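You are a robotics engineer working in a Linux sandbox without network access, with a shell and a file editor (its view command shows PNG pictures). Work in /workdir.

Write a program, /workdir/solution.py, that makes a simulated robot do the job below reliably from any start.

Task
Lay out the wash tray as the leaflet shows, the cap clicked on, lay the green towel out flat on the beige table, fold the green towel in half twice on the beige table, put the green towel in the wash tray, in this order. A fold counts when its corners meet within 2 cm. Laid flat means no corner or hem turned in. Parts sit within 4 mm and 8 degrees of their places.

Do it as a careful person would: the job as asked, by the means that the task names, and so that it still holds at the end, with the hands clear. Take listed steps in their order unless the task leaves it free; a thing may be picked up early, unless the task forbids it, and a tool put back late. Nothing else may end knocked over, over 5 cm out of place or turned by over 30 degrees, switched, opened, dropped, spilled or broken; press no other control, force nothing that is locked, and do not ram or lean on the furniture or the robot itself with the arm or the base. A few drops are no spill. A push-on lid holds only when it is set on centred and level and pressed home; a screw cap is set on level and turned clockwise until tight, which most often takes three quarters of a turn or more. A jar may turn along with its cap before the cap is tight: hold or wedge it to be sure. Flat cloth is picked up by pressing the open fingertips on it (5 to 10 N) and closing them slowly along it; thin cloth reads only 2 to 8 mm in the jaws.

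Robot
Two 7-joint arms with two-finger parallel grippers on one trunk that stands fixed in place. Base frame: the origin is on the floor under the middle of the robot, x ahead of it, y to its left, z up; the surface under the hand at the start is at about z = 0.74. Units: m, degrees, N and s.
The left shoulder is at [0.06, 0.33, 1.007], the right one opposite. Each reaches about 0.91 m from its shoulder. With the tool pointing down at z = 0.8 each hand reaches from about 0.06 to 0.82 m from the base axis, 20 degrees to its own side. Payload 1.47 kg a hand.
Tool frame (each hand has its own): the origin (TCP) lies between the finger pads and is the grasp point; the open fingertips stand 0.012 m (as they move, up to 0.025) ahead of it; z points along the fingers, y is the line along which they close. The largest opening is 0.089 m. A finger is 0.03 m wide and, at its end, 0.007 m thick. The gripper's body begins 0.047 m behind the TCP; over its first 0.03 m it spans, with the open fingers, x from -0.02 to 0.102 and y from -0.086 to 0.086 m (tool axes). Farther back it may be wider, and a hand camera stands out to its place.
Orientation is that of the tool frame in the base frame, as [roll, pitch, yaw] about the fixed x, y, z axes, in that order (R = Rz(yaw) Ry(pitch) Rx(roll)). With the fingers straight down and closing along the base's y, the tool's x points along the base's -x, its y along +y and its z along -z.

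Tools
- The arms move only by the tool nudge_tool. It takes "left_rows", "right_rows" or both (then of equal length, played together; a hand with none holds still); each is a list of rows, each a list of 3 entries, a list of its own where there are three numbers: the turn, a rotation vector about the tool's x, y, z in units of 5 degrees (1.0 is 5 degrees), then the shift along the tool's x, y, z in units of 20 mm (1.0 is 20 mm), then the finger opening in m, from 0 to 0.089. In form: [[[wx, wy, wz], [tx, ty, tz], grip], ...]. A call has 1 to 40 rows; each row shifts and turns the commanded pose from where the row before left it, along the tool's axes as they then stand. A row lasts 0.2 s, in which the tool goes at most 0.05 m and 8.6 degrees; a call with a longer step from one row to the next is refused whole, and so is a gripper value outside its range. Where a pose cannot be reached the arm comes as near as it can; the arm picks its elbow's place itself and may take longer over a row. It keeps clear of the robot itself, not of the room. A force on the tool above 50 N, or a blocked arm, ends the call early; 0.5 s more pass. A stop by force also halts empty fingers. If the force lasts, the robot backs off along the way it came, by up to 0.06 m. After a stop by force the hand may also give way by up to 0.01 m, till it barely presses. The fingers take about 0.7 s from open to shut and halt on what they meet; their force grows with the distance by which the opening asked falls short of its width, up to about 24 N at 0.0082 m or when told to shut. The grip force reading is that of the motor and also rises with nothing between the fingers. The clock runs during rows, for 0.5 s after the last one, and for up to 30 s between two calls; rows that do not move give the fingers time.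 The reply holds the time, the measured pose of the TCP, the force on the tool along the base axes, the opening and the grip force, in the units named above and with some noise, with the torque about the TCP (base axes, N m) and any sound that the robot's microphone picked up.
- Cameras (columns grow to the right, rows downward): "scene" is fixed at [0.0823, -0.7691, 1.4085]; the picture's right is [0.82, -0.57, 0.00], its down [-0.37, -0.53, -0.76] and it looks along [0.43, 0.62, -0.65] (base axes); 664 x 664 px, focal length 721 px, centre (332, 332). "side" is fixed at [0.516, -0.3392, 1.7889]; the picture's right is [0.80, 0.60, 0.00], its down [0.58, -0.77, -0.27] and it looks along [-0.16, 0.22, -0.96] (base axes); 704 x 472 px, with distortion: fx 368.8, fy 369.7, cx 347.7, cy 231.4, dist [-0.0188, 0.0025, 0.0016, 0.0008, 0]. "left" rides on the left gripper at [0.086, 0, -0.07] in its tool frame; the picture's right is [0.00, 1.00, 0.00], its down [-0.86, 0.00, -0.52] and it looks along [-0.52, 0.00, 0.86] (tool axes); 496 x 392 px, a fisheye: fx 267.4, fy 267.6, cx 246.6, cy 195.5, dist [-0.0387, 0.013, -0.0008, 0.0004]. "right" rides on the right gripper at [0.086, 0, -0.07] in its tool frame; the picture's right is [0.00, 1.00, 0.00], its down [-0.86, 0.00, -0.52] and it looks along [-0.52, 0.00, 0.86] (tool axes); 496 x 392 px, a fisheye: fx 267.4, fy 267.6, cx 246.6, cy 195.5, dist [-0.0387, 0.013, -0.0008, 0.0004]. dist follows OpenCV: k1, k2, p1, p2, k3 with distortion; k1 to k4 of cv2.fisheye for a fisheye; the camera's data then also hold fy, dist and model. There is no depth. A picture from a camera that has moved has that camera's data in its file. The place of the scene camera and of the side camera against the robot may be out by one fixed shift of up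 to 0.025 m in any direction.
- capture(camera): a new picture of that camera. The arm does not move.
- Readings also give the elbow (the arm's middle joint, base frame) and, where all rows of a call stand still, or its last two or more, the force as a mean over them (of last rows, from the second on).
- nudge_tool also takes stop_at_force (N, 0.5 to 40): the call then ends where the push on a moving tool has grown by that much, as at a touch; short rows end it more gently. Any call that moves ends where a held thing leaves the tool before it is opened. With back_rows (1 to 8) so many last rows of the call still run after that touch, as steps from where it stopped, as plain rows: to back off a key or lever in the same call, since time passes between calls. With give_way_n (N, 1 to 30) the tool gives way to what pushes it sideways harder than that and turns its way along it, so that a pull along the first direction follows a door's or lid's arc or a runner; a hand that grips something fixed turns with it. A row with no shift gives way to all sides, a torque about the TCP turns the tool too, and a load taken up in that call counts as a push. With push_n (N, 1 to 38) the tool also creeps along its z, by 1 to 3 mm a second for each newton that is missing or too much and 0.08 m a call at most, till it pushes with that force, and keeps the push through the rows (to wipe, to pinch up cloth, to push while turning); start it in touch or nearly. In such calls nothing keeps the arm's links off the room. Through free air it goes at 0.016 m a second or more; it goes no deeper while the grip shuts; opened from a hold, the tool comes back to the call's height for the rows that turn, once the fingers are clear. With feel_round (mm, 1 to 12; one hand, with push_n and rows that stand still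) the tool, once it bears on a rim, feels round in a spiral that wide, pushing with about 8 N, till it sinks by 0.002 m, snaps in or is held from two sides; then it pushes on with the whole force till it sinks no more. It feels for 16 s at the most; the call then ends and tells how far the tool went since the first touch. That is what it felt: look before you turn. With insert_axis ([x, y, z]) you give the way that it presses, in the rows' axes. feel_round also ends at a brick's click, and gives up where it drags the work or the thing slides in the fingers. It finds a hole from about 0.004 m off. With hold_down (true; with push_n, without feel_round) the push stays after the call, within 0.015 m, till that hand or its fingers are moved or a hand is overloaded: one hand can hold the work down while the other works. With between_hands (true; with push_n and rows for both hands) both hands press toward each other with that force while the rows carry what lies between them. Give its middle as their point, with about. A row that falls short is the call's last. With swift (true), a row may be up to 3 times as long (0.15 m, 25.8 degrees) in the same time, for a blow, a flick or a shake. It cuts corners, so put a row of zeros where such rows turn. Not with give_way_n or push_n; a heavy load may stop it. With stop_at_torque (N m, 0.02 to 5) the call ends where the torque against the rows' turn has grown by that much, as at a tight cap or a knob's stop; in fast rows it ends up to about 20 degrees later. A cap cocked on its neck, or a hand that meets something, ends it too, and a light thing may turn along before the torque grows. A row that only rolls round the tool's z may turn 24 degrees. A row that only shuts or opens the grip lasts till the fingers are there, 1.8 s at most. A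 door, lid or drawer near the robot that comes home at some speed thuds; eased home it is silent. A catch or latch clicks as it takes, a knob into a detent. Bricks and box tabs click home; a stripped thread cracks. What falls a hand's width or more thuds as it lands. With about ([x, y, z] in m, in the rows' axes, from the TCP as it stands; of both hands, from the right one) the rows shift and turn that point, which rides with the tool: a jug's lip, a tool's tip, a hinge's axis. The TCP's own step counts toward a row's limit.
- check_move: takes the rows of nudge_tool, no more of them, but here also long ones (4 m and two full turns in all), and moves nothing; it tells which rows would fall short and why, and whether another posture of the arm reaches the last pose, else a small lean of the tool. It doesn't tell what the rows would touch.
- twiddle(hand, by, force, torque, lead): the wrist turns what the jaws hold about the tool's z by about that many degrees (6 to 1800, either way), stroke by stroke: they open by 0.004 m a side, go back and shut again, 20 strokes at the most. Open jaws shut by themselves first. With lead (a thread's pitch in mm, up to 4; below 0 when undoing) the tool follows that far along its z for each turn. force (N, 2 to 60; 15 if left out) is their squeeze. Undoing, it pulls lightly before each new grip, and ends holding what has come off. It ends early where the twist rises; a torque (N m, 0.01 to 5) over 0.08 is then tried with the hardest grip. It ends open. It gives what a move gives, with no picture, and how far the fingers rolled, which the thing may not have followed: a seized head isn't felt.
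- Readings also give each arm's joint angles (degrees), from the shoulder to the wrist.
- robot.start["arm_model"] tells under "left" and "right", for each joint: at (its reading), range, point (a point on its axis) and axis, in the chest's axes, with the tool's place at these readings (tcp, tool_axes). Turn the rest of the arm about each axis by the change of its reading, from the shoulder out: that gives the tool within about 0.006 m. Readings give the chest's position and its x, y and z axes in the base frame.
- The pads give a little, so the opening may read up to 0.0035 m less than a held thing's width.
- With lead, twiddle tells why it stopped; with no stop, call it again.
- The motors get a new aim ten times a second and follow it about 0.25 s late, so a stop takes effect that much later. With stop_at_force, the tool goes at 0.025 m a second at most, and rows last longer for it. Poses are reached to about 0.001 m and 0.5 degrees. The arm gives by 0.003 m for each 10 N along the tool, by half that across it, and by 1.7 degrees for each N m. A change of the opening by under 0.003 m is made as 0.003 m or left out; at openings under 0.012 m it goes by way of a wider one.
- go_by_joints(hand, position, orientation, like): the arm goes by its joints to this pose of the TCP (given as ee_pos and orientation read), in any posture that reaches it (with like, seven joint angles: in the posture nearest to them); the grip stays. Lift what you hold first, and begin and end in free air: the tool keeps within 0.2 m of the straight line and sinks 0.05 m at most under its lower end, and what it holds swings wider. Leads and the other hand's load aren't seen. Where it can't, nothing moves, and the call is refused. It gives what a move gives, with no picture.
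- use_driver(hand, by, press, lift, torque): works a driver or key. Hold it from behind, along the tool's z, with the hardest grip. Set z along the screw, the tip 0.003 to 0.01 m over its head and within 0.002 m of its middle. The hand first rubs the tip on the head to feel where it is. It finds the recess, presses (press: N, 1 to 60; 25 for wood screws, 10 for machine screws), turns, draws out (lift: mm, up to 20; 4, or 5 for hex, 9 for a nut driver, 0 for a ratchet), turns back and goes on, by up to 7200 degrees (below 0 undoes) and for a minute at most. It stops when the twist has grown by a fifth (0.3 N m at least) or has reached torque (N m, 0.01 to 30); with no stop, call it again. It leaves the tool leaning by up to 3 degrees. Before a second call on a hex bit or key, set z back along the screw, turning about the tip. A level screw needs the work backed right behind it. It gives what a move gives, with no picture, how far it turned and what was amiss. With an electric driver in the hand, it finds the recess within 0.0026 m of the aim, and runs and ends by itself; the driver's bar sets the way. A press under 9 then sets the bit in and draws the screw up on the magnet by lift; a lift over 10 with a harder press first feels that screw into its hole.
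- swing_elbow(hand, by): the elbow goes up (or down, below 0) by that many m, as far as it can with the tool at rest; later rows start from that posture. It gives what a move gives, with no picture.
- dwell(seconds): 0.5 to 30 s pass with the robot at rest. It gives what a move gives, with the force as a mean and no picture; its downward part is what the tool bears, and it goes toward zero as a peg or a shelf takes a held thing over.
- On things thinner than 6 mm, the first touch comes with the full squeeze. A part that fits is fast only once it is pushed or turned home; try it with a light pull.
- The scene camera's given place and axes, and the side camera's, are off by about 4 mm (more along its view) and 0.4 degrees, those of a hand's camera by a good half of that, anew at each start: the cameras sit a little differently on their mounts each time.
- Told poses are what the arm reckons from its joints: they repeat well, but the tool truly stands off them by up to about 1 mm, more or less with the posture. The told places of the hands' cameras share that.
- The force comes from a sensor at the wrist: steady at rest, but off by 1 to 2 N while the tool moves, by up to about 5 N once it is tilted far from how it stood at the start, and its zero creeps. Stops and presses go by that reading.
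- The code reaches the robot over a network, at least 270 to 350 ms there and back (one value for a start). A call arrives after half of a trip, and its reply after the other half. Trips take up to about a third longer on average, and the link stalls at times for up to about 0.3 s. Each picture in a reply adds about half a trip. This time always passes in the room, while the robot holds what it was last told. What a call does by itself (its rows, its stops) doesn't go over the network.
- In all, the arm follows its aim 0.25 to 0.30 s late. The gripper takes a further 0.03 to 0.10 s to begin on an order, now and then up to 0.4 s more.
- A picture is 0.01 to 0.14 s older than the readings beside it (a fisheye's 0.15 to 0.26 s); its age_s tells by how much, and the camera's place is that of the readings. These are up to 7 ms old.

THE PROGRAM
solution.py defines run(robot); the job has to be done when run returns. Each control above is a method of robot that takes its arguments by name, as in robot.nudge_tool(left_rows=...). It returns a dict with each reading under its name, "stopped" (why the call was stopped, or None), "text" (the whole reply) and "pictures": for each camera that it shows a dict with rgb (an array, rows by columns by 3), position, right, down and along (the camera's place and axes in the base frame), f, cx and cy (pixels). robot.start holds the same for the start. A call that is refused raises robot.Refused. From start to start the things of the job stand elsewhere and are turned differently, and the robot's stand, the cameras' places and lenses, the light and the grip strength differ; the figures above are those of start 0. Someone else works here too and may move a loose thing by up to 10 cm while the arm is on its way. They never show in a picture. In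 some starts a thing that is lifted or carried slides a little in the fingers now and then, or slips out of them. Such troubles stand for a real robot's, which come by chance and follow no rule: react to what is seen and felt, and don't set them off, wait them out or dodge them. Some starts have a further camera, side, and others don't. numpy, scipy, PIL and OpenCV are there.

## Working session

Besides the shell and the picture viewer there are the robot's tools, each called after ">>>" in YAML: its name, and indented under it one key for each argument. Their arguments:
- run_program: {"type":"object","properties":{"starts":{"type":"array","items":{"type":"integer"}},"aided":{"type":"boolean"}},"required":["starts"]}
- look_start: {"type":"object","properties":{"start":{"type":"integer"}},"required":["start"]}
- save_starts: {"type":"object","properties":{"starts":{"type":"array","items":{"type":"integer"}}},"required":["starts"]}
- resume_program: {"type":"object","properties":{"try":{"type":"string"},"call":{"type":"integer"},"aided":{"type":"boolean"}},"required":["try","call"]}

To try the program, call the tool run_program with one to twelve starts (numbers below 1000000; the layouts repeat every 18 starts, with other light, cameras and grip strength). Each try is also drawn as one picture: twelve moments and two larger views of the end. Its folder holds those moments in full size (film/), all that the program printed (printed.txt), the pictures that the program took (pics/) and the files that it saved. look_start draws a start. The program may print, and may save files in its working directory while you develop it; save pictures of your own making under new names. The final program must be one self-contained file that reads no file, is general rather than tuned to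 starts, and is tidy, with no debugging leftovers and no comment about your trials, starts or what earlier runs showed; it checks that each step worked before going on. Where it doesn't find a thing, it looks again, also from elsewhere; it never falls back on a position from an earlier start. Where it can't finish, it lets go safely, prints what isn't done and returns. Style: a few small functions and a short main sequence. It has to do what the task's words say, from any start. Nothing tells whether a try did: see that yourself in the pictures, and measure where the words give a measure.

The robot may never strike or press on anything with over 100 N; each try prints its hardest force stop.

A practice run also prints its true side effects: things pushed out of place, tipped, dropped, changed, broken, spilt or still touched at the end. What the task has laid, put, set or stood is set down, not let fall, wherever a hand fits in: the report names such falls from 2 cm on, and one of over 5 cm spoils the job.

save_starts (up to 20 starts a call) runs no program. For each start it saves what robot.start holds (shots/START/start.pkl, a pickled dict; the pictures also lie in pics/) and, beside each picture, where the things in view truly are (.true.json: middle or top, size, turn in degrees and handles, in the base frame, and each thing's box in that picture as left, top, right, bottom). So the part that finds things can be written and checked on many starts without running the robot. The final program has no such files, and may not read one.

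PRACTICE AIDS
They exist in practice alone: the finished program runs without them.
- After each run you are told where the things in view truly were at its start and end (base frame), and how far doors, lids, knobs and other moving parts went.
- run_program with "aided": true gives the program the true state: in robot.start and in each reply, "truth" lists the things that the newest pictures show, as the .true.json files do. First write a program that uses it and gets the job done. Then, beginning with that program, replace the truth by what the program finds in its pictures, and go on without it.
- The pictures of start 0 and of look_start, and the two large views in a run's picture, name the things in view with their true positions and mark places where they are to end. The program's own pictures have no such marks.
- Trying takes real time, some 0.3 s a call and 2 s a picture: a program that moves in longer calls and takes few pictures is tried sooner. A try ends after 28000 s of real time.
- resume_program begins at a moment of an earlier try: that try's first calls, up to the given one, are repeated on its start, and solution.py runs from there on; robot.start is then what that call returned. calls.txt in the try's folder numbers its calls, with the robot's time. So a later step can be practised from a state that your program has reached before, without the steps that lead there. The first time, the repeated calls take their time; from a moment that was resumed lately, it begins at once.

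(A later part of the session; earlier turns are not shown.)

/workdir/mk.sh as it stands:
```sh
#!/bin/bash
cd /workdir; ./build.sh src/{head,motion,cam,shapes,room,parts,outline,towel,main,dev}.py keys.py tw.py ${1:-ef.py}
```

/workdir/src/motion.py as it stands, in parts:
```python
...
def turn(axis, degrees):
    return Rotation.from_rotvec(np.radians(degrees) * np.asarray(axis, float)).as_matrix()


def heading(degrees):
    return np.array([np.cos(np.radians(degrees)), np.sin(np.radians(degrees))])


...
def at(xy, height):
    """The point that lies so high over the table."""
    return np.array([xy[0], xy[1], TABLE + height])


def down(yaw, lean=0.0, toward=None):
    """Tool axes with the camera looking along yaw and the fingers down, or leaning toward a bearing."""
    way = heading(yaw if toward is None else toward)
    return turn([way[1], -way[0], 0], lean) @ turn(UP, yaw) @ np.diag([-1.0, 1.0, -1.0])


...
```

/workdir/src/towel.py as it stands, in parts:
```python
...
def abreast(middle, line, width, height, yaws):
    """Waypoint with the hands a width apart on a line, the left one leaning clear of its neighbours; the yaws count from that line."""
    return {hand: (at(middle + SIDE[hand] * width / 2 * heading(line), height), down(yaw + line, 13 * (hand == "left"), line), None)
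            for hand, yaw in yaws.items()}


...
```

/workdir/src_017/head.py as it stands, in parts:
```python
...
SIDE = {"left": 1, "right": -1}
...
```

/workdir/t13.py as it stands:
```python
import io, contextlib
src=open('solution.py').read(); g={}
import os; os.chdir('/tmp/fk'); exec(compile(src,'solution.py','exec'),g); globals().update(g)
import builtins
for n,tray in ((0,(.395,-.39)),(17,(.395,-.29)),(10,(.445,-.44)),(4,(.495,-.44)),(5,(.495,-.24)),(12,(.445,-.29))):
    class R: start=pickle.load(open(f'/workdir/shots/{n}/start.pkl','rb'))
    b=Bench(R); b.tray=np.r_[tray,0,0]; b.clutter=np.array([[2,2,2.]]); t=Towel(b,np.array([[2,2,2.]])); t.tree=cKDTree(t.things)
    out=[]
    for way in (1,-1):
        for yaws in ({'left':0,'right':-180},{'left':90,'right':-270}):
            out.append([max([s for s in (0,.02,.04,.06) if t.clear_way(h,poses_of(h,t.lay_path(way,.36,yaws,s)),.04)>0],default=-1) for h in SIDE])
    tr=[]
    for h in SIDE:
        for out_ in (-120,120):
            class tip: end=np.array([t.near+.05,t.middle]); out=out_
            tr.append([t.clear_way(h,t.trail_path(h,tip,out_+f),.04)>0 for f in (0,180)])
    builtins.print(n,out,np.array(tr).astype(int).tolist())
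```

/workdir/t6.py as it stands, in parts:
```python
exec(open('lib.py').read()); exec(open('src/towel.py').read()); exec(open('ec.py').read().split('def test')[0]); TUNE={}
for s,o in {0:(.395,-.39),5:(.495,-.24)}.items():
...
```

```bash
cd /workdir && cat src/parts.py tw.py build.sh tl.sh tl.py sl.sh smoke.sh eg.py; python3 t13.py
```

```text
# ---------------------------------------------------------------- the parts of the wash tray

def label_signs(pose, view):
    """For each degree round the bottle, how surely a view shows its white label (above 0) or its yellow wall."""
    pose, normals = fit(BOTTLE, pose, [view], reaches=(0.004, 0.002))[0], np.c_[heading(np.arange(360)).T, np.zeros(360)]
    ring = at(pose[:2], pose[2]) + 0.025 * normals + np.linspace(0.04, 0.062, 5)[:, None, None] * UP
    distance, pixels = np.linalg.norm(view.place - ring, axis=-1), view.pixels(ring)
    facing = np.clip(np.sum((view.place - ring) * normals, -1) / distance - 0.2, 0, 1) * sample(view.clear, pixels)
    return np.sum(facing ** 2 / distance * np.clip(4 * sample(view.tint[..., 1], pixels) + 1.4, -1, 1), 0)


def label_bearing(signs):
    score = ndimage.uniform_filter1d(signs, 161, mode="wrap")
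    return bearing(heading(np.flatnonzero(score > score.max() - 1e-4 * np.ptp(score))).sum(1))


class Part:
    """A loose part: how high over its foot the fingertips take it, and where it was last seen."""

    def __init__(self, name, shape, tips):
        self.name, self.shape, self.tips = name, shape, tips
        self.pose, self.signs, self.barred = None, np.zeros(360), []

    def holds(self):
        """Ways to take it, upright ones first: the yaw against its own, the lean, and its width between the fingers."""
        shape = self.shape
        sides = [(yaw, shape.width) for yaw in range(0, 360, 20 if shape.round else 180)]
        sides += [(yaw, shape.length) for yaw in (90, 270) if not shape.round and shape.length < 0.08]
        return [(yaw, lean, width) for lean in (0, -15, 15, -30, 30, -42, -54) for yaw, width in sides]

    def grasp(self, pose, hold):
        yaw, lean, width = hold
        axes = down(pose[3] + yaw, lean)
        pads = at(pose[:2], pose[2] + 0.006 + max(self.tips, 0.011 * bool(lean)))
        return pads + (0.006 - fingertip(width)) * axes[:, 2], axes

    def spot(self, views, wanted, heights=(0.0,)):
        """Takes its pose from the views, if they show it."""
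        results = [] if self.pose is None else [fit(self.shape, self.pose, views)]
        for height in heights:
            if not any(agreement > 0.7 for _, agreement in results):
                results.append(find(self.shape, views, wanted, height))
        pose, agreement = max(results, key=lambda result: result[1])
        if agreement < (0.35 if self.pose is not None and np.linalg.norm(pose[:2] - self.pose[:2]) < 0.01 else 0.45):
            note("spot", self.name, "NOT FOUND", results)
            return False
        if self.shape is BOTTLE:
            stayed = self.pose is not None and np.linalg.norm(pose[:2] - self.pose[:2]) < 0.008
            self.signs = stayed * self.signs + sum(label_signs(pose, view) for view in views)
            pose[3] = label_bearing(self.signs)
        elif self.pose is not None:
            pose[3] = self.pose[3] + (0 if self.shape.round else wrap(pose[3] - self.pose[3], 180))
        note("spot", self.name, pose, round(agreement, 2))
        self.pose = pose
        return True

    def off(self, goal):
        """How far it is from a pose: the shift in m, and the turn in degrees."""
        period = {BOTTLE: 360, CAP: 1e-6}.get(self.shape, 180)
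        return np.linalg.norm(self.pose[:2] - goal[:2]), abs(wrap(self.pose[3] - goal[3], period))


class Layout:
    """Brings the parts to their places in the tray."""

    def __init__(self, bench):
        self.bench, self.placed = bench, []
        self.parts = [Part("soap dish", DISH, 0.010), Part("soap", SOAP, 0.014), Part("scrubber", SCRUBBER, 0.016),
                      Part("bottle", BOTTLE, 0.046), Part("cap", CAP, 0.005)]
        self.take_stock()

    def take_stock(self):
        """Finds the parts that are not yet placed in the bench's survey, and takes all parts out of its clutter."""
        bench = self.bench
        for part in self.parts:
            if part in self.placed or part.spot(bench.views, bench.may_lie, (0.0, BAY, DECK)):
                beside = cKDTree(posed(part.shape.solid, part.pose)[:, :2]).query(bench.clutter[:, :2])[0] < 0.022
                bench.clutter = bench.clutter[~beside]

    def solids(self, without=None):
        things = [posed(part.shape.solid, part.pose) for part in self.parts if part is not without and part.pose is not None]
        return np.vstack([self.bench.leaflet, *things])

    def tree(self, without):
        return cKDTree(np.vstack([self.bench.clutter, self.solids(without)]))

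    def goal(self, part):
        dish, _, _, bottle, _ = self.parts
        if part.shape is SOAP:
            return dish.pose + [0, 0, 0.004, 0]
        if part.shape is CAP:
            return bottle.pose + [0, 0, 0.094, 0]
        y, height, yaw = {DISH: (0.085, 0.020, 90), SCRUBBER: (-0.008, 0.018, 0), BOTTLE: (-0.0905, 0.008, 180)}[part.shape]
        return np.r_[self.bench.in_tray(0.1055, y)[:2], height, yaw + self.bench.tray[3]]

    def carries(self, tree, hand, part, hold, goals):
        """Ways to carry the part to one of the goals, low ones first, each with the room that it leaves."""
        bench, (start, axes) = self.bench, part.grasp(part.pose, hold)
        load = (posed(part.shape.solid[::2], part.pose) - start) @ axes
        for height, goal, via in itertools.product((0.015, 0.05, 0.08, 0.12, 0.18), goals, ([], [(0.09, 0.2)], [(-0.02, 0.2)])):
            end, turned = part.grasp(goal, hold)
            first, last = (place + UP * max(height - foot, 0.036 * (foot > 0)) for place, foot in ((start, part.pose[2]), (end, goal[2])))
            between = [bench.in_tray(*point, start[2] - TABLE - part.pose[2] + max(height, 0.05)) for point in via]
            poses = [(first, axes)] + bench.route(hand, (first, axes), between + [last], turned)
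            free = room(tree, poses, hold[2], load)
            if free > 0 and bench.reaches(hand, [(end, turned), poses[0]] + poses[::-2]):
                yield free, goal, poses

    def free_spots(self, tree, hand, part):
        """Poses on the table where the right hand can take the part upright."""
        shoulder = self.bench.model[hand].shoulder[:2]
        spots = [self.bench.in_tray(x, y, 0.01) for y in (0.23, 0.29, 0.35, 0.41) for x in (0.14, 0.08, 0.2, 0.02, -0.04)]
        spots.sort(key=lambda spot: -round(min(tree.query(spot)[0], 0.085), 2))
        return [np.r_[spot[:2], 0, part.pose[3] + bearing(spot[:2] - shoulder) - bearing(part.pose[:2] - shoulder) + extra]
                for spot in spots if self.bench.reaches("right", [(spot + 0.15 * UP, down(180))]) for extra in (0, 50, -50)][:9]

    def plans(self, part, direct):
        """Ways to move the part, to its place if direct and else to a free spot, each with the room that it leaves."""
        bench, tree = self.bench, self.tree(part)
        for hold, hand in itertools.product(part.holds(), ("right", "left")):
            if (hand, hold) in part.barred or direct and (hand == "left" or hold[1] or hold[2] > part.shape.width):
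                continue
            place, axes = part.grasp(part.pose, hold)
            approach = [(place - back * axes[:, 2], axes) for back in (0, 0.03, 0.07, 0.11)]
            if not bench.reaches(hand, approach[::3]):
                continue
            free = room(tree, approach, min(hold[2] + 0.02, OPEN))
            if free < -0.02:
                continue
            turns = {BOTTLE: [0], CAP: range(0, 360, 90)}.get(part.shape, [0, 180])
            goals = [self.goal(part) + [0, 0, 0, yaw] for yaw in turns] if direct else self.free_spots(tree, hand, part)
            way = first_roomy(self.carries(tree, hand, part, hold, goals), 0.012)
            if way:
                yield min(free, way[0]), hand, hold, *way[1:]

    def plan(self, part):
        best = first_roomy(itertools.chain(self.plans(part, True), self.plans(part, False)), 0.008)
        note("plan", part.name, best and best[:4], best and best[4][0][0])
        if not best:
            raise Failed(f"the {part.name} is out of reach")
        return best[1:]

    def approach(self, part, hand, hold):
        """Comes down to the part, looking at it on the way; False if it is not where it was."""
        bench, before = self.bench, part.pose
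        bench.park(OTHER[hand])
        for back in (0.11, 0.05):
            place, axes = part.grasp(part.pose, hold)
            if not bench.travel(hand, place - back * axes[:, 2], axes, OPEN):
                part.barred.append((hand, hold))
                return False
            if not part.spot([bench.look(hand)], lambda pose: np.linalg.norm(pose[:2] - before[:2]) < 0.16 and bench.may_lie(pose)
                             or np.linalg.norm(pose[:2] - before[:2]) < 0.03, [before[2]]):
                part.pose = None
                return False
            shift, twist = part.off(before)
            if shift > 0.012 or twist > 12:
                return False
        return True

    def pick(self, part, hand, hold):
        bench, (place, axes) = self.bench, part.grasp(part.pose, hold)
        bench.move(hand, place - 0.03 * axes[:, 2], axes, min(hold[2] + 0.02, OPEN), speed=0.1, least=2)
        bench.move(hand, place, axes, stop_at_force=5)
        if np.linalg.norm(bench.place(hand) - place) < 0.008:
            bench.move(hand, grip=hold[2] + 0.004, least=2)
            bench.move(hand, grip=hold[2] - 0.012, least=5)
            if abs(bench.gap(hand) - hold[2]) < 0.006:
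                part.barred = []
                return True
        part.barred.append((hand, hold))
        self.let_go(hand, hold[2])
        return False

    def let_go(self, hand, width):
        bench = self.bench
        bench.move(hand, grip=min(width + 0.012, OPEN), least=3)
        bench.move(hand, bench.place(hand) - 0.05 * bench.axes(hand)[:, 2], speed=0.12)

    def sag(self, part, hand, hold):
        """How far the camera shows the part to hang below its intended seat in the fingers."""
        bench = self.bench
        yaw = bearing([bench.axes(hand)[1, 1], -bench.axes(hand)[0, 1]]) - hold[0]
        meant = np.r_[bench.place(hand) - part.grasp(np.array([0, 0, 0, yaw]), hold)[0], yaw]
        seen, agreement = fit(part.shape, meant, [bench.look(hand)], [2], (0.008, 0.004, 0.002))
        note("inhand", meant, seen - meant, round(agreement, 2))
        return meant[2] - seen[2] if agreement > 0.2 else np.nan

    def set_down(self, part, hand, hold, goal, slide):
        """Lowers the part till it bears and works it in where it has met a rim; True if it is down."""
        bench, (place, axes) = self.bench, part.grasp(goal, hold)
        if goal[2] > 0:
            bench.move(hand, place + (0.028 + slide) * UP, axes, speed=0.1)
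        bench.move(hand, place - 0.008 * UP, axes, speed=0.015 if goal[2] > 0 else 0.025, stop_at_force=4)
        for options in ({}, {"feel_round": 4}):
            if goal[2] > 0 and bench.place(hand)[2] > place[2] + slide + (0.005 if part.shape is CAP else 0.003):
                bench.move(hand, least=10, push_n=8, **options)
        note("down", bench.place(hand) - place, slide)
        if goal[2] > 0 and part.shape is CAP:
            return self.press_home(hand)
        return goal[2] == 0 or -0.006 < bench.place(hand)[2] - place[2] < slide + 0.004

    def press_home(self, hand):
        """Presses the cap harder and harder till it is heard to click."""
        for push in (10, 14, 18, 23, 29):
            if not self.bench.snapped:
                self.bench.move(hand, least=6, push_n=push)
        return self.bench.snapped

    def shift(self, part):
        """Moves the part once: to its place if that can be done, else to a free spot."""
        bench = self.bench
        hand, hold, goal, poses = self.plan(part)
        if not self.approach(part, hand, hold) or not self.pick(part, hand, hold):
            return
        sag, aim = self.sag(part, hand, hold) if goal[2] > 0 else np.nan, goal
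        while True:
            bench.follow([{hand: (*pose, None)} for pose in poses], speed=0.15)
            part.pose, part.signs = goal, 0.1 * np.roll(part.signs, round(goal[3] - part.pose[3]))
            if abs(bench.gap(hand) - hold[2]) > 0.006:
                part.pose = None
                break
            slide = np.nan_to_num(self.sag(part, hand, hold) - sag) if goal[2] > 0 else 0.0
            if self.set_down(part, hand, hold, goal, np.clip(slide, 0, 0.012)):
                break
            tree = self.tree(part)
            way = first_roomy(self.carries(tree, hand, part, hold, self.free_spots(tree, hand, part)), 0.012)
            if not way:
                break
            _, goal, poses = way
        self.let_go(hand, hold[2])
        if goal is not aim:
            self.inspect(aim)

    def inspect(self, place):
        """Looks at a place in the tray from two sides, and measures the tray and the parts in it anew."""
        bench, views = self.bench, []
        for yaw in (-55, 55):
            if bench.travel("right", at(place[:2] - 0.07 * heading(yaw), 0.16), down(yaw), OPEN):
                views.append(bench.look("right"))
        tray, agreement = fit(TRAY, bench.tray, views)
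        note("tray", tray, agreement)
        bench.tray = tray if agreement > 0.3 else bench.tray
        for part in self.placed:
            if np.linalg.norm(part.pose[:2] - place[:2]) < 0.02:
                part.spot(views, None, ())
        return views

    def seated(self, part):
        """Tells from a close look whether the part sits in its place."""
        if part.off(self.goal(part))[0] > 0.02:
            return False
        views = self.inspect(self.goal(part))
        if not part.spot(views, None, ()):
            part.pose = None
            return False
        shift, twist = part.off(self.goal(part))
        rise = fit(part.shape, part.pose, views, (0, 1, 2, 3))[0][2] - self.goal(part)[2]
        note("seated", part.name, shift, twist, rise)
        return shift < 0.003 and twist < 4.5 and rise < 0.003

    def put(self, part):
        self.bench.snapped = False
        for _ in range(12):
            if part.pose is None:
                self.bench.survey()
                self.take_stock()
            elif self.bench.snapped if part.shape is CAP else self.seated(part):
                return self.placed.append(part)
            elif part.pose is not None:
                self.shift(part)
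        raise Failed(f"the {part.name} is not in its place")


def first_roomy(options, enough):
    """The first option whose room is enough, else the roomiest."""
    best = None
    for option in options:
        if option[0] >= enough:
            return option
        best = option if best is None or option[0] > best[0] else best
    return best



def corners(b):
    return np.array(b.robot.truth['green towel']['own_corners'])

def snap(b):
    b.robot.capture(camera='scene')

def tf(b, P):
    return (np.asarray(P)[..., :2] - b.tray[:2]) @ turn(UP, b.tray[3])[:2, :2]

def mm(x):
    return (np.asarray(x) * 1000).round().astype(int).tolist()

def report(t, tag, o=None):
    b = t.bench
    if 'green towel' not in b.robot.truth: 
        return print('RESULT', tag, o and ('area %.2f' % (o.area / SHORT / LONG), o.tips and 'crease %.2f' % o.creases().max(), [(mm(p.place - t.origin), int(p.angle), int(p.blunt * 1000)) for p in o.tips]))
    C = corners(b); T = b.robot.truth['green towel']
    print('RESULT', tag, 'real %d' % (time.time() - _T0), mm(C[:, :2] - t.origin), 'z', mm(C[:, 2] - TABLE), 'd01,12,23,30,02,13', [int(np.linalg.norm(C[i] - C[j]) * 1000) for i, j in ((0, 1), (1, 2), (2, 3), (3, 0), (0, 2), (1, 3))], mm(T['top_z'] - TABLE), T['lies_open'])
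    if o and o.tips: print('   SEEN area %.2f crease %.2f' % (o.area / SHORT / LONG, o.creases().max()), [(mm(p.place - t.origin), int(p.angle), int(p.blunt * 1000)) for p in o.tips])

def clear_parts(b):
    spots = [(0.3, 0.76), (0.3, 0.64), (0.3, 0.52)]
    snap(b)
    for name, w, seat in (('white soap dish', 0.058, (0.085, 0.02, 90)), ('pink soap', 0.044, (0.085, 0.024, 90)), ('orange hand scrubber', 0.032, (-0.008, 0.018, 0)), ('white push cap', 0.033, (-0.09, 0.008, 0))):
        t = b.robot.truth.get(name)
        if not t: continue
        if tf(b, t['centre'])[0] > 0.23: continue
        b.clutter = b.clutter[np.linalg.norm(b.clutter[:, :2] - t['centre'][:2], axis=1) > 0.065]
        yaw = t['yaw'] + 90 * (name[0] == 'o'); hand = 'right' if tf(b, t['centre'])[1] < 0.42 else 'left'
        yaw = wrap(yaw + 140, 180) - 140 if hand == 'right' else wrap(yaw - 90, 180) + 90
        b.park(OTHER[hand]); b.travel(hand, at(t['centre'], 0.034), down(yaw), w + 0.02); b.move(hand, grip=w - 0.012, least=4)
        g, gy = (b.in_tray(0.1055, seat[0], seat[1] + 0.04), -90 if seat[2] else -180) if hand == 'right' else (b.in_tray(*spots.pop(0), 0.037), yaw)
        via = [(b.in_tray(0.27, 0.5, 0.07), None, None)] if hand == 'left' else []
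        b.follow([{hand: p} for p in [(at(t['centre'], 0.09), None, None), *via, (g + 0.04 * UP, down(gy), None), (g, None, None)]], speed=0.2)
        b.move(hand, grip=w + 0.012, least=2)

TUNE = {}
def tell(t, tag):
    b = t.bench
    if 'green towel' in b.robot.truth: print('  ', tag, mm(corners(b) - at(t.origin, 0)), 'top', mm(b.robot.truth['green towel']['top_z'] - TABLE), {h[0]: mm(b.place(h) - at(t.origin, 0)) for h in SIDE if b.place(h)[2] < 1.05})
#!/bin/bash
# build.sh parts... -> solution.py
cd /workdir; cat "$@" > solution.py; python3 -m py_compile solution.py; date
#!/bin/bash
for r in "$@"; do echo == $r; W=400 ./sl.sh $r '^(lay_by|lay |open_out|tail|fold|stow|span|IN BAY|The job|Trace|pinch [a-z]* [0-9.]* 0.000)|RESULT' | sed 's/RESULT [a-z]* real \([0-9]*\) .* z .* \([0-9]* [0-9.]*\)$/@\1 \2/; s/open_out/oo/; s/\([0-9][0-9]\)\.[0-9]*/\1/g; s/0\.\([0-9]\)/.\1/g' | awk '{printf "%s | ", $0} END{print ""}' | tr '@' '\n' | cut -c1-${W:-240}; done
import re,sys,numpy as np
for run in sys.argv[1:]:
    L=open(f'runs/{run}/log.txt').read().split('\n'); print('==',run)
    o=[float(x) for x in re.findall(r'-?\d+\.?\d*',[l for l in L if l.startswith('tray')][0])[:2]]
    def tr(i):
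        t=[x for x in L[:i] if 'TRUE towel' in x][-1]; return ((np.array(eval(t[t.index('[['):t.index(']]')+2]))-[*o,.74])*1000).round().astype(int).tolist()
    for i,l in enumerate(L):
        if l.startswith('open_out'): print('open',re.sub(r'np.float64|\s+|(?<=\.\d{3})\d+',' ',l)[8:60], tr(i))
        if l.startswith('pinch'): print('    ',l[:34], tr(i))
        if l.startswith('tail'): print('   tail',re.sub(r'np.float64|array|\s+|(?<=\.\d{3})\d+','',l)[4:], tr(i))
#!/bin/bash
# sl.sh run [regex]: short log
grep -v '^  #\|TRUE' runs/$1/log.txt | grep -E "${2:-.}" | sed 's/np.float64//g; s/array//g; s/  */ /g; s/, /,/g; s/\[ /[/g; s/\(\.[0-9][0-9][0-9]\)[0-9]*/\1/g; s/[()]//g; s/d01,12,23,30,02,13/d/' | cut -c1-${W:-170}
#!/bin/bash
r=$1; shift
timeout 500 python3 fake.py $r "$r:<9" $(for p in $*; do echo $r:$p; done); grep -v '^  #\|TRUE\|ARC\|OPEN\|SEEN\|RESULT\|^pinch' /tmp/fk/log.txt | sed 's/np.float64//g; s/array//g; s/  */ /g; s/\(\.[0-9][0-9][0-9]\)[0-9]*/\1/g' | cut -c1-160 | tail -${N:-14}

def run(robot):
    import traceback
    try:
        b = Bench(Spy(robot)); b.measure_tray(); TUNE['attempts'] = 1
        Towel(b, b.leaflet).finish(); b.retire()
    except Exception: print(traceback.format_exc())
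0 [[0.06, 0.06], [0.06, 0.06], [0.06, 0.06], [0.06, 0.06]] [[1, 0], [1, 0], [1, 1], [1, 0]]
17 [[0.06, 0.06], [0.06, 0.06], [0.06, 0.06], [0.06, 0.06]] [[1, 0], [1, 1], [1, 0], [1, 0]]
10 [[0.06, 0.06], [0.06, 0.06], [0.04, 0.06], [0.04, 0.06]] [[1, 0], [1, 0], [1, 1], [1, 0]]
4 [[0.06, 0.06], [0.06, 0.06], [0, 0.04], [0, 0.04]] [[1, 0], [1, 1], [1, 1], [1, 0]]
5 [[0.06, 0.06], [0.06, 0.06], [0.04, -1], [0.04, -1]] [[1, 0], [1, 1], [1, 0], [1, 0]]
12 [[0.06, 0.06], [0.06, 0.06], [0.06, 0.06], [0.06, 0.06]] [[1, 0], [1, 1], [1, 0], [1, 0]]
```

```bash
cd /workdir && python3 - <<'E'
s=open('src/towel.py').read()
old='''    return {hand: (at(middle + SIDE[hand] * width / 2 * heading(line), height), down(yaw + line, 13 * (hand == "left"), line), None)
            for hand, yaw in yaws.items()}'''
new='''    outward = turn([0, -1, 0], np.clip(140 * (middle[0] - 0.56), 0, 22))
    return {hand: (at(middle + SIDE[hand] * width / 2 * heading(line), height), outward @ down(yaw + line, 13 * (hand == "left"), line), None)
            for hand, yaw in yaws.items()}'''
assert old in s
s=s.replace(old,new)
open('src/towel.py','w').write(s)
E
./mk.sh && python3 t13.py; for r in runs/018_start*; do echo $r; grep -h '^tail' $r/log.txt | sed 's/np.float64//g; s/array//g; s/  */ /g; s/\(\.[0-9][0-9][0-9]\)[0-9]*/\1/g'; done
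```

```text
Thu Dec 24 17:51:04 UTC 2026
0 [[0.06, 0.06], [0.06, 0.06], [0.06, 0.06], [0.06, 0.06]] [[1, 0], [1, 0], [1, 1], [1, 0]]
17 [[0.06, 0.06], [0.06, 0.06], [0.06, 0.06], [0.06, 0.06]] [[1, 0], [1, 1], [1, 0], [1, 0]]
10 [[0.06, 0.06], [0.06, 0.06], [0.06, 0.06], [0.06, 0.06]] [[1, 0], [1, 0], [1, 1], [1, 0]]
4 [[0.06, 0.06], [0.06, 0.06], [0.06, 0.06], [0.06, 0.06]] [[1, 0], [1, 1], [1, 1], [1, 0]]
5 [[0.06, 0.06], [0.06, 0.06], [0.06, 0.06], [0.06, 0.06]] [[1, 0], [1, 1], [1, 0], [1, 0]]
12 [[0.06, 0.06], [0.06, 0.06], [0.06, 0.06], [0.06, 0.06]] [[1, 0], [1, 1], [1, 0], [1, 0]]
runs/018_start0
tail (([-0.045, 0.278]), (85.229), (-101.270), 1, (0.286))
tail (([-0.032, 0.206]), (87.881), (-81.303), 1, (0.358))
tail (([-0.066, 0.324]), (82.634), (-88.664), 1, (0.239))
tail (([-0.006, 0.298]), (66.743), (-76.608), 1, (0.272))
tail (([-0.181, 0.280]), (87.622), (-133.747), 1, (0.306))
tail (([-0.022, 0.228 ]), (109.524), (-88.481), -1, (0.338))
runs/018_start1
tail (([-0.100, 0.284]), (90.619), (-108.165), 1, (0.280))
tail (([-0.009, 0.265]), (85.518), (-54.789), 1, (0.305))
tail (([-0.171, 0.288]), (85.639), (-145.049), 1, (0.292))
runs/018_start10
tail (([-0.113, 0.280]), (86.980), (-109.156), 1, (0.284))
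tail (([-0.028, 0.198]), (59.878), (-76.195), 1, (0.371))
runs/018_start13
tail (([-0.088, 0.288]), (89.101), (-114.325), 1, (0.276))
tail (([-0.072 , 0.250]), (109.114), (-124.754), 1, (0.313))
tail (([0.037, 0.314]), (71.600), (-62.555), 1, (0.270))
tail (([0.000, 0.288]), (85.461), (-81.389), 1, (0.283))
tail (([0.037 , 0.461]), (91.516), (45.379), -1, (0.296))
tail (([-0.078 , 0.314]), (95.075), (-113.044), 1, (0.249))
runs/018_start5
tail (([-0.144, 0.297]), (87.952), (-123.925), 1, (0.271))
tail (([-0.016, 0.250]), (73.304), (-61.291), 1, (0.323))
tail (([-0.032 , 0.360]), (98.148), (-63.906), -1, (0.213))
tail (([-0.037, 0.441]), (70.752), (98.918), 1, (0.264))
tail (([-0.05 , 0.282]), (74.281), (-105.270), 1, (0.284))
tail (([-0.102, 0.282]), (91.621), (-78.759), -1, (0.281))
tail (([-0.035, 0.465]), (112.425), (66.761), 1, (0.287))
tail (([-0.053 , 0.244]), (86.536), (-96.596), 1, (0.322))
tail (([-0.181, 0.256]), (75.744), (-115.665), -1, (0.319))
tail (([-0.086, 0.236]), (97.418), (-71.321), -1, (0.327))
runs/018_start7
tail (([-0.088, 0.288]), (84.891), (-100.158), 1, (0.275))
tail (([-0.139, 0.210]), (88.057), (-117.475), 1, (0.356))
tail (([-0.123, 0.332]), (111.315), (-121.264), 1, (0.233))
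tail (([-0.154, 0.310]), (92.576), (-141.163), 1, (0.260))
tail (([-0.037, 0.344]), (85.009), (-59.482), 1, (0.227))
tail (([-0.111, 0.517]), (87.440), (102.925), -1, (0.333))
tail (([-0.045, 0.194]), (55.059), (-85.572), 1, (0.372))
tail (([-0.044, 0.364]), (126.993), (-67.510), -1, (0.205))
tail (([-0.042, 0.248]), (84.471), (-79.261), 1, (0.320))
tail (([-0.042, 0.513]), (89.131), (70.117), 1, (0.334))
```

>>> run_program:
  starts: [20,22,23,24,26,27]
  aided: true

```text
start 20: the program ran to its end; ended at 1104 s after 426 calls; force stops 0; side effects: none; picture: runs/019_start20/film.png
truly, at the start (base frame, m): white soap dish middle [0.517, -0.094, 0.749], turned 129.0 degrees; pink soap middle [0.63, -0.05, 0.753], turned -67.0 degrees; orange hand scrubber middle [0.719, 0.065, 0.755], turned -66.0 degrees; yellow lotion bottle middle [0.665, 0.193, 0.793], turned -108.0 degrees; white push cap middle [0.628, -0.159, 0.751], turned -112.0 degrees; green towel middle [0.395, 0.036, 0.763], its own corners [[0.404, 0.023, 0.743], [0.356, -0.074, 0.751], [0.348, 0.12, 0.743], [0.509, -0.004, 0.744]], 24% lying open; beige table top [0.547, 0.183, 0.74], turned 90.0 degrees; wash tray top [0.351, -0.39, 0.746], turned 90.0 degrees; pink fridge bottle middle [0.445, 0.26, 0.815], turned 90.0 degrees; pink fridge bottle middle [0.54, 0.26, 0.815], turned 90.0 degrees; pink fridge bottle middle [0.54, 0.35, 0.815], turned 90.0 degrees; steel brush cup middle [0.35, 0.25, 0.77], turned -90.0 degrees; wash tray middle [0.395, -0.39, 0.754], turned -90.0 degrees; short bottle brush middle [0.272, 0.295, 0.806], turned -90.0 degrees; small yellow funnel middle [0.445, 0.35, 0.775], turned 90.0 degrees; small yellow funnel middle [0.35,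 0.34, 0.775], turned 90.0 degrees
truly, at the end (base frame, m):

start 22: the program ran to its end; ended at 125 s after 62 calls; force stops 0; side effects: none; picture: runs/019_start22/film.png
truly, at the start (base frame, m): white soap dish middle [0.57, -0.219, 0.749], turned 161.0 degrees; pink soap middle [0.862, -0.022, 0.753], turned -93.0 degrees; orange hand scrubber middle [0.654, 0.01, 0.755], turned -104.0 degrees; yellow lotion bottle middle [0.757, 0.058, 0.793], turned 47.0 degrees; white push cap middle [0.711, -0.078, 0.751], turned -62.0 degrees; green towel middle [0.445, -0.024, 0.761], its own corners [[0.448, -0.047, 0.743], [0.383, -0.134, 0.751], [0.428, 0.036, 0.743], [0.564, -0.083, 0.749]], 27% lying open; beige table top [0.647, 0.133, 0.74], turned 90.0 degrees; wash tray top [0.451, -0.44, 0.746], turned 90.0 degrees; pink fridge bottle middle [0.545, 0.21, 0.815], turned 90.0 degrees; short bottle brush middle [0.372, 0.245, 0.806], turned -90.0 degrees; steel brush cup middle [0.45, 0.2, 0.77], turned -90.0 degrees; pink fridge bottle middle [0.64, 0.21, 0.815], turned 90.0 degrees; small yellow funnel middle [0.45, 0.29, 0.775], turned 90.0 degrees; pink fridge bottle middle [0.64, 0.3, 0.815], turned 90.0 degrees; small yellow funnel middle [0.545, 0.3, 0.775], turned 90.0 degrees; black funnel peg middle [0.395, 0.375, 0.795], turned -90.0 degrees
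truly, at the end (base frame, m): white soap dish middle [0.602, -0.355, 0.769], turned 90.0 degrees; pink soap middle [0.862, -0.022, 0.753], turned -93.0 degrees; orange hand scrubber middle [0.654, 0.01, 0.755], turned -104.0 degrees; yellow lotion bottle middle [0.81, 0.106, 0.765], turned -67.0 degrees; white push cap middle [0.711, -0.078, 0.751], turned -62.0 degrees; green towel middle [0.445, -0.024, 0.761], its own corners [[0.448, -0.047, 0.743], [0.383, -0.134, 0.751], [0.428, 0.036, 0.743], [0.564, -0.083, 0.749]], 27% lying open; beige table top [0.647, 0.133, 0.74], turned 90.0 degrees; wash tray top [0.451, -0.439, 0.746], turned 90.0 degrees; black funnel peg middle [0.395, 0.375, 0.795], turned -90.0 degrees; black funnel peg middle [0.395, 0.43, 0.795], turned -90.0 degrees; white bottle peg middle [0.395, 0.49, 0.803], turned -90.0 degrees; white bottle peg middle [0.395, 0.555, 0.803], turned -90.0 degrees; short bottle brush middle [0.372, 0.245, 0.806], turned -90.0 degrees; peg strip middle [0.395, 0.5, 0.75], turned -90.0 degrees; small yellow funnel middle [0.45, 0.29, 0.775], turned 90.0 degrees; pink fridge bottle middle [0.545, 0.21, 0.815], turned 90.0 degrees

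start 23: the program ran to its end; ended at 1171 s after 479 calls; force stops 0; side effects: none; picture: runs/019_start23/film.png
truly, at the start (base frame, m): white soap dish middle [0.514, -0.004, 0.749], turned 155.0 degrees; pink soap middle [0.809, 0.139, 0.753], turned -98.0 degrees; orange hand scrubber middle [0.633, -0.016, 0.755], turned -154.0 degrees; yellow lotion bottle middle [0.67, 0.114, 0.793], turned 104.0 degrees; white push cap middle [0.659, 0.302, 0.751], turned 119.0 degrees; green towel middle [0.511, 0.214, 0.764], its own corners [[0.502, 0.199, 0.743], [0.429, 0.133, 0.751], [0.525, 0.322, 0.743], [0.598, 0.139, 0.747]], 24% lying open; beige table top [0.648, 0.332, 0.74], turned 90.0 degrees; wash tray top [0.451, -0.24, 0.746], turned 90.0 degrees; wash tray middle [0.495, -0.24, 0.754], turned -90.0 degrees; pink fridge bottle middle [0.545, 0.41, 0.815], turned 90.0 degrees; steel brush cup middle [0.45, 0.4, 0.77], turned -90.0 degrees; short bottle brush middle [0.372, 0.445, 0.806], turned -90.0 degrees; pink fridge bottle middle [0.64, 0.41, 0.815], turned 90.0 degrees; small yellow funnel middle [0.45, 0.49, 0.775], turned 90.0 degrees; small yellow funnel middle [0.545, 0.5, 0.775], turned 90.0 degrees; pink fridge bottle middle [0.64, 0.5, 0.815], turned 90.0 degrees
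truly, at the end (base frame, m): white soap dish middle [0.601, -0.156, 0.769], turned 91.0 degrees; pink soap middle [0.601, -0.156, 0.777], turned -89.0 degrees; orange hand scrubber middle [0.603, -0.248, 0.773], turned -89.0 degrees; yellow lotion bottle middle [0.603, -0.33, 0.801], turned -90.0 degrees; white push cap middle [0.603, -0.33, 0.853], turned -99.0 degrees; green towel middle [0.469, 0.197, 0.763], its own corners [[0.491, 0.199, 0.759], [0.493, 0.26, 0.747], [0.408, 0.263, 0.743], [0.351, 0.193, 0.749]], 22% lying open; beige table top [0.648, 0.332, 0.74], turned 90.0 degrees; wash tray top [0.452, -0.241, 0.746], turned 90.0 degrees; short bottle brush middle [0.372, 0.445, 0.806], turned -90.0 degrees; pink fridge bottle middle [0.545, 0.41, 0.815], turned 90.0 degrees; steel brush cup middle [0.45, 0.4, 0.77], turned -90.0 degrees; small yellow funnel middle [0.45, 0.49, 0.775], turned 90.0 degrees; black funnel peg middle [0.395, 0.575, 0.795], turned -90.0 degrees; pink fridge bottle middle [0.64, 0.41, 0.815], turned 90.0 degrees; black funnel peg middle [0.395, 0.63, 0.795], turned -90.0 degrees; small yellow funnel middle [0.545, 0.5, 0.775], turned 90.0 degrees

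start 24: the program ran to its end; ended at 993 s after 395 calls; force stops 0; side effects: none; picture: runs/019_start24/film.png
truly, at the start (base frame, m): white soap dish middle [0.426, -0.109, 0.749], turned 92.0 degrees; pink soap middle [0.644, 0.076, 0.753], turned -88.0 degrees; orange hand scrubber middle [0.634, 0.272, 0.755], turned -44.0 degrees; yellow lotion bottle middle [0.532, 0.16, 0.793], turned -123.0 degrees; white push cap middle [0.753, 0.149, 0.751], turned 32.0 degrees; green towel middle [0.342, 0.091, 0.764], its own corners [[0.348, 0.079, 0.743], [0.287, -0.012, 0.75], [0.323, 0.163, 0.743], [0.471, 0.044, 0.745]], 24% lying open; beige table top [0.547, 0.233, 0.74], turned 90.0 degrees; wash tray top [0.351, -0.34, 0.746], turned 90.0 degrees; pink fridge bottle middle [0.445, 0.31, 0.815], turned 90.0 degrees; pink fridge bottle middle [0.54, 0.31, 0.815], turned 90.0 degrees; steel brush cup middle [0.35, 0.3, 0.77], turned -90.0 degrees; pink fridge bottle middle [0.54, 0.4, 0.815], turned 90.0 degrees; short bottle brush middle [0.272, 0.345, 0.806], turned -90.0 degrees; small yellow funnel middle [0.35, 0.39, 0.775], turned 90.0 degrees; small yellow funnel middle [0.445, 0.4, 0.775], turned 90.0 degrees; wash tray middle [0.395, -0.34, 0.754], turned -90.0 degrees
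truly, at the end (base frame, m): white soap dish middle [0.499, -0.255, 0.769], turned 90.0 degrees; pink soap middle [0.499, -0.255, 0.777], turned -90.0 degrees; orange hand scrubber middle [0.501, -0.349, 0.773], turned 90.0 degrees; yellow lotion bottle middle [0.501, -0.431, 0.801], turned -94.0 degrees; white push cap middle [0.501, -0.431, 0.853], turned 31.0 degrees; green towel middle [0.345, -0.322, 0.758], its own corners [[0.276, -0.228, 0.769], [0.271, -0.214, 0.749], [0.276, -0.246, 0.753], [0.287, -0.246, 0.749]], 28% lying open; beige table top [0.547, 0.233, 0.74], turned 90.0 degrees; wash tray top [0.351, -0.34, 0.746], turned 90.0 degrees; pink fridge bottle middle [0.445, 0.31, 0.815], turned 90.0 degrees; pink fridge bottle middle [0.54, 0.4, 0.815], turned 90.0 degrees; black funnel peg middle [0.295, 0.475, 0.795], turned -90.0 degrees; short bottle brush middle [0.272, 0.345, 0.806], turned -90.0 degrees; small yellow funnel middle [0.35, 0.39, 0.775], turned 90.0 degrees; pink fridge bottle middle [0.54, 0.31, 0.815], turned 90.0 degrees; small yellow funnel middle [0.445, 0.4, 0.775], turned 90.0 degrees; steel brush cup middle [0.35, 0.3, 0.77], turned -90.0 degrees

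start 26: the program ran to its end; ended at 1181 s after 463 calls; force stops 0; side effects: dr brush tipped; picture: runs/019_start26/film.png
truly, at the start (base frame, m): white soap dish middle [0.613, -0.126, 0.749], turned -86.0 degrees; pink soap middle [0.651, 0.224, 0.753], turned 96.0 degrees; orange hand scrubber middle [0.502, -0.085, 0.755], turned -26.0 degrees; yellow lotion bottle middle [0.631, 0.126, 0.793], turned -151.0 degrees; white push cap middle [0.731, 0.064, 0.751], turned 82.0 degrees; green towel middle [0.374, 0.087, 0.766], its own corners [[0.378, 0.074, 0.743], [0.318, -0.015, 0.749], [0.366, 0.163, 0.743], [0.482, 0.036, 0.743]], 23% lying open; beige table top [0.597, 0.233, 0.74], turned 90.0 degrees; wash tray top [0.401, -0.34, 0.746], turned 90.0 degrees; pink fridge bottle middle [0.495, 0.31, 0.815], turned 90.0 degrees; wash tray middle [0.445, -0.34, 0.754], turned -90.0 degrees; steel brush cup middle [0.4, 0.3, 0.77], turned -90.0 degrees; short bottle brush middle [0.322, 0.345, 0.806], turned -90.0 degrees; pink fridge bottle middle [0.59, 0.31, 0.815], turned 90.0 degrees; small yellow funnel middle [0.4, 0.39, 0.775], turned 90.0 degrees; pink fridge bottle middle [0.59, 0.4, 0.815], turned 90.0 degrees; small yellow funnel middle [0.495, 0.4, 0.775], turned 90.0 degrees
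truly, at the end (base frame, m): white soap dish middle [0.553, -0.254, 0.769], turned -89.0 degrees; pink soap middle [0.554, -0.256, 0.777], turned 91.0 degrees; orange hand scrubber middle [0.556, -0.347, 0.773], turned 90.0 degrees; yellow lotion bottle middle [0.554, -0.429, 0.801], turned -96.0 degrees; white push cap middle [0.554, -0.429, 0.853], turned 164.0 degrees; green towel middle [0.431, 0.117, 0.759], its own corners [[0.536, 0.069, 0.752], [0.477, 0.055, 0.742], [0.354, 0.096, 0.747], [0.311, 0.137, 0.75]], 27% lying open; beige table top [0.597, 0.233, 0.74], turned 90.0 degrees; wash tray top [0.404, -0.341, 0.746], turned 90.0 degrees; pink fridge bottle middle [0.495, 0.31, 0.815], turned 90.0 degrees; short bottle brush middle [0.325, 0.431, 0.764], turned -19.0 degrees; small yellow funnel middle [0.4, 0.39, 0.775], turned 90.0 degrees; black funnel peg middle [0.345, 0.53, 0.795], turned -90.0 degrees; steel brush cup middle [0.4, 0.3, 0.77], turned -90.0 degrees; pink fridge bottle middle [0.59, 0.4, 0.815], turned 90.0 degrees; small yellow funnel middle [0.495, 0.4, 0.775], turned 90.0 degrees; pink fridge bottle middle [0.59, 0.31, 0.815], turned 90.0 degrees

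start 27: the program ran to its end; ended at 992 s after 418 calls; force stops 0; side effects: none; picture: runs/019_start27/film.png
truly, at the start (base frame, m): white soap dish middle [0.704, -0.003, 0.749], turned -134.0 degrees; pink soap middle [0.568, -0.092, 0.753], turned -21.0 degrees; orange hand scrubber middle [0.559, 0.031, 0.755], turned 121.0 degrees; yellow lotion bottle middle [0.66, 0.244, 0.793], turned -1.0 degrees; white push cap middle [0.661, 0.149, 0.751], turned 12.0 degrees; green towel middle [0.363, 0.024, 0.764], its own corners [[0.367, 0.01, 0.743], [0.303, -0.077, 0.751], [0.331, 0.104, 0.743], [0.48, -0.028, 0.743]], 24% lying open; beige table top [0.547, 0.183, 0.74], turned 90.0 degrees; wash tray top [0.351, -0.39, 0.746], turned 90.0 degrees; pink fridge bottle middle [0.445, 0.26, 0.815], turned 90.0 degrees; pink fridge bottle middle [0.54, 0.26, 0.815], turned 90.0 degrees; steel brush cup middle [0.35, 0.25, 0.77], turned -90.0 degrees; pink fridge bottle middle [0.54, 0.35, 0.815], turned 90.0 degrees; short bottle brush middle [0.272, 0.295, 0.806], turned -90.0 degrees; small yellow funnel middle [0.445, 0.35, 0.775], turned 90.0 degrees; small yellow funnel middle [0.35, 0.34, 0.775], turned 90.0 degrees; wash tray middle [0.395, -0.39, 0.754], turned -90.0 degrees
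truly, at the end (base frame, m): white soap dish middle [0.503, -0.306, 0.769], turned -90.0 degrees; pink soap middle [0.503, -0.308, 0.777], turned -90.0 degrees; orange hand scrubber middle [0.504, -0.399, 0.773], turned 90.0 degrees; yellow lotion bottle middle [0.503, -0.48, 0.801], turned -90.0 degrees; white push cap middle [0.503, -0.48, 0.853], turned 42.0 degrees; green towel middle [0.349, -0.372, 0.759], its own corners [[0.298, -0.276, 0.749], [0.283, -0.276, 0.754], [0.289, -0.27, 0.762], [0.289, -0.282, 0.771]], 25% lying open; beige table top [0.547, 0.183, 0.74], turned 90.0 degrees; wash tray top [0.353, -0.39, 0.746], turned 90.0 degrees; pink fridge bottle middle [0.445, 0.26, 0.815], turned 90.0 degrees; black funnel peg middle [0.295, 0.425, 0.795], turned -90.0 degrees; pink fridge bottle middle [0.54, 0.35, 0.815], turned 90.0 degrees; black funnel peg middle [0.295, 0.48, 0.795], turned -90.0 degrees; small yellow funnel middle [0.35, 0.34, 0.775], turned 90.0 degrees; short bottle brush middle [0.272, 0.295, 0.806], turned -90.0 degrees; white bottle peg middle [0.295, 0.54, 0.803], turned -90.0 degrees; small yellow funnel middle [0.445, 0.35, 0.775], turned 90.0 degrees
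```

```bash
cd /workdir; ./tl.sh 019_start{20,23,24,26,27}; ./sl.sh 019_start22 | tail -30
```

```text
== 019_start20

609 76 .24 | oo left [-.039 .318] 73 0,-92 | tail [-.045,.415],113,-56,1,.155 | 
761 72 .33 | oo left [-.123 .511] 78 0,132 | tail [-.079,.400],86,-84,1,.169 | 
925 54 .29 | oo left [-.143 .459] 63 0,169 | tail [-.09 ,.366],96,-94,1,.204 | 
1361 360 .16 | oo left [.094 .431] 89 35,-1.790 | tail [-.067,.430],90,-103,1,.138 | 
1561 360 .16 | oo left [-.067 .457] 160 0,-166 | tail [-.042,.518],95,-54,-1,.056 | 
1760 360 .16 | oo left [-.113 .559 ] 71 0,148 | tail [-.055,.334],88,-87,1,.234 | 
2175 355 .2 | oo left [-.063 .358] 99 0,-124 | tail [.012,.407 ],94,-77,1,.180 | 
2444 355 .2 | oo left [-.124 .490] 71 0,179 | tail [-.051,.424],111,-86,1,.145 | 
2655 355 .2 | oo left [.001 .557] 91 0,82 | tail [-.085 ,.456],95,-130,1,.113 | The job is not finished: dev time limit. | 
== 019_start23

642 80 .24 | oo left [-.067 .374] 73 0,-125 | tail [-.072,.394],88,-104,1,.176 | 
799 73 .28 | oo left [-.077 .589] 50 0,119 | tail [-.109,.344 ],71,-87,-1,.225 | 
950 68 .31 | oo left [-.101 .324] 82 0,-92 | tail [-.117,.312],86,-93,1,.257 | span .457 | lay 1 .372 .06 | 
1267 25 .58 | lay_by [[.113,.155],[-.115,.474]] [71,-1.0,125] | span .346 | lay -1.0 .341 .06 | 
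1449 27 .86 | lay_by [[-.110,.174],[-.126,.564]] [2.388,-1.0,92] | span .358 | lay -1.0 .353 .06 | 
1617 25 .95 | lay_by [[-.131,.186],[-.127,.572]] [.598,-1.0,89] | span .348 | lay -1.0 .343 .06 | 
1843 11 1.0 | fold {'right': 0,-90,'left': 0,89} | 
1995 25 .52 | fold {'left': None} | 
2015 25 .52 | fold {'left': None} | 
2039 25 .52 | fold {'left': None} | 
2064 25 .52 | 
2067 25 .52 | oo left [.010 .169] 83 76,-14 | tail [-.036 ,.425],81,-47,-1,.155 | 
2241 50 .28 | oo left [-.202 .438] 98 0,-145 | tail [-.152,.452],69,-76,1,.130 | 
2449 80 .21 | oo left [-.183 .438 ] 89 0,-155 | tail [-.114,.410],149,-71,-1,.159 | 
2654 51 .29 | oo left [-.219 .426] 78 0,168 | tail [-.139,.420],102,-117,1,.154 | The job is not finished: dev time limit. | 
== 019_start24

544 81 .24 | oo left [-.112 .331] 64 0,-108 | tail [-.096,.409],89,-129,1,.163 | 
721 81 .26 | oo left [-.115 .406] 86 0,-135 | tail [-.034,.274],83,-75,1,.296 | span .459 | lay 1 .372 .06 | 
942 32 .58 | lay_by [[.134,.150],[-.081,.473]] [90,-1.0,123] | span .365 | lay -1.0 .360 .06 | 
1122 7 .99 | fold {'right': 0,-90,'left': 35,89} | 
1289 41 .48 | 
1293 41 .48 | oo left [.027 .184] 83 35,-16 | tail [-.055,.362],59,-86,-1,.206 | 
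1488 59 .25 | oo left [-.095 .358] 59 0,-101 | tail [-.053,.323],84,-64,-1,.245 | span .446 | lay -1 .372 .06 | 
1897 30 .55 | lay_by [[-.077,.164],[.143,.476]] [35,1.0,54] | span .363 | lay 1.0 .358 .06 | 
2162 13 .96 | fold {'right': 0,-90,'left': 30,89} | 
2300 24 .51 | fold {'left': 5.143,-180} | 
2424 56 .26 | stow 0,-177 | 
2523 39 .28 | IN BAY True | 
== 019_start26

660 82 .23 | oo left [-.135 .327] 70 0,-107 | tail [-.074,.388],90,-108,1,.181 | 
822 69 .26 | oo left [-.087 .388] 101 0,-140 | tail [-.044,.462],79,-29,1,.117 | 
1012 69 .27 | oo left [-.050 .575] 92 0,86 | tail [-.091,.436],83,-83,-1,.132 | 
1252 69 .27 | oo left [-.157 .517] 74 0,166 | tail [-.162,.420],52,-93,-1,.163 | 
1413 68 .26 | oo left [-.181 .420] 96 0,-122 | tail [-.140,.372],82,-107,-1,.201 | 
1750 63 .23 | oo left [.070 .373] 31 35,-1.762 | tail [.015,.400],55,-48,-1,.201 | 
2144 80 .24 | oo left [-.131 .378 ] 86 0,-162 | tail [-.089,.482],89,-74,-1,.086 | 
2337 76 .29 | oo left [-.135 .519] 75 0,158 | tail [-.044,.377],89,-60,-1,.198 | 
2525 53 .29 | oo left [.074 .450] 85 0,-2.303 | tail [-.123,.380],56,-92,-1,.191 | 
2777 65 .31 | oo left [-.131 .383 ] 120 0,-126 | tail [-.076 ,.458],83,-52,1,.111 | The job is not finished: dev time limit. | 
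== 019_start27

768 81 .24 | oo left [-.095 .314] 71 0,-107 | tail [-.044,.378],81,-102,1,.191 | 
958 65 .36 | oo left [-.055 .375] 152 0,-128 | tail [-.080,.482],71,-75,1,.087 | 
1196 72 .19 | oo left [-.076 .545 ] 56 0,142 | tail [-.013 ,.314],69,-80,1,.260 | span .452 | lay 1 .372 .06 | 
1461 27 .58 | lay_by [[.144,.151],[-.077,.443]] [79,-1.0,127] | span .342 | lay -1.0 .337 .06 | 
1630 17 .95 | lay_by [[.173,.182],[.174,.575]] [15,1.0,89] | span .353 | lay 1.0 .348 .06 | 
1794 14 1.0 | fold {'right': 0,-91,'left': 20,88} | 
1925 21 .52 | fold {'left': 75,-179} | 
2010 50 .26 | stow 0,-178 | 
2118 50 .25 | IN BAY True | 
7 {'attempts': 2}
leaflet [0.35 0.05 0. 0. ] 47.998
tray [0.496 -0.439 0. 0.061] [1.045 0.047 -4.834 1.269 -1.666 -4.775]
spot soap dish [0.571 -0.218 0. 161.359] 0.88
spot soap [0.863 -0.021 0. 86.994] 0.85
spot scrubber [0.655 0.010 0. 169.260] 0.81
spot bottle [0.757 0.056 0. -48. ] 0.81
spot cap [0.711 -0.077 0. 166.227] 0.78
plan soap dish 0.020,'right',0,0,0.058,[0.601,-0.354,0.02 ,90.061] [0.571 -0.218 0.786]
spot soap dish [0.571 -0.219 0. 161.137] 1.0
spot soap dish [0.569 -0.219 0. 160.971] 1.0
inhand [0.569 -0.219 0.000 160.999] [0. 0. 0.000 0. ] 0.78
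inhand [0.602 -0.354 0.055 90.4 ] [0. 0. 0.000 0. ] 0.72
down [0.000 -0.000 0.000] 0.0
tray [0.496 -0.439 0. -0.230] 1.0
spot soap dish [0.602 -0.354 0.02 90.040] 1.0
seated soap dish 0.000 0.271 -4.420e-05
plan soap -0.011,'right',90,-54,0.074,[0.637,-0.149,0. ,83.298] [0.854 -0.020 0.846]
spot soap [0.861 -0.022 0. 86.316] 1.0
spot soap [0.862 -0.022 0. 86.481] 1.0
plan soap None None
The job is not finished: the soap is out of reach.
END real 205
```

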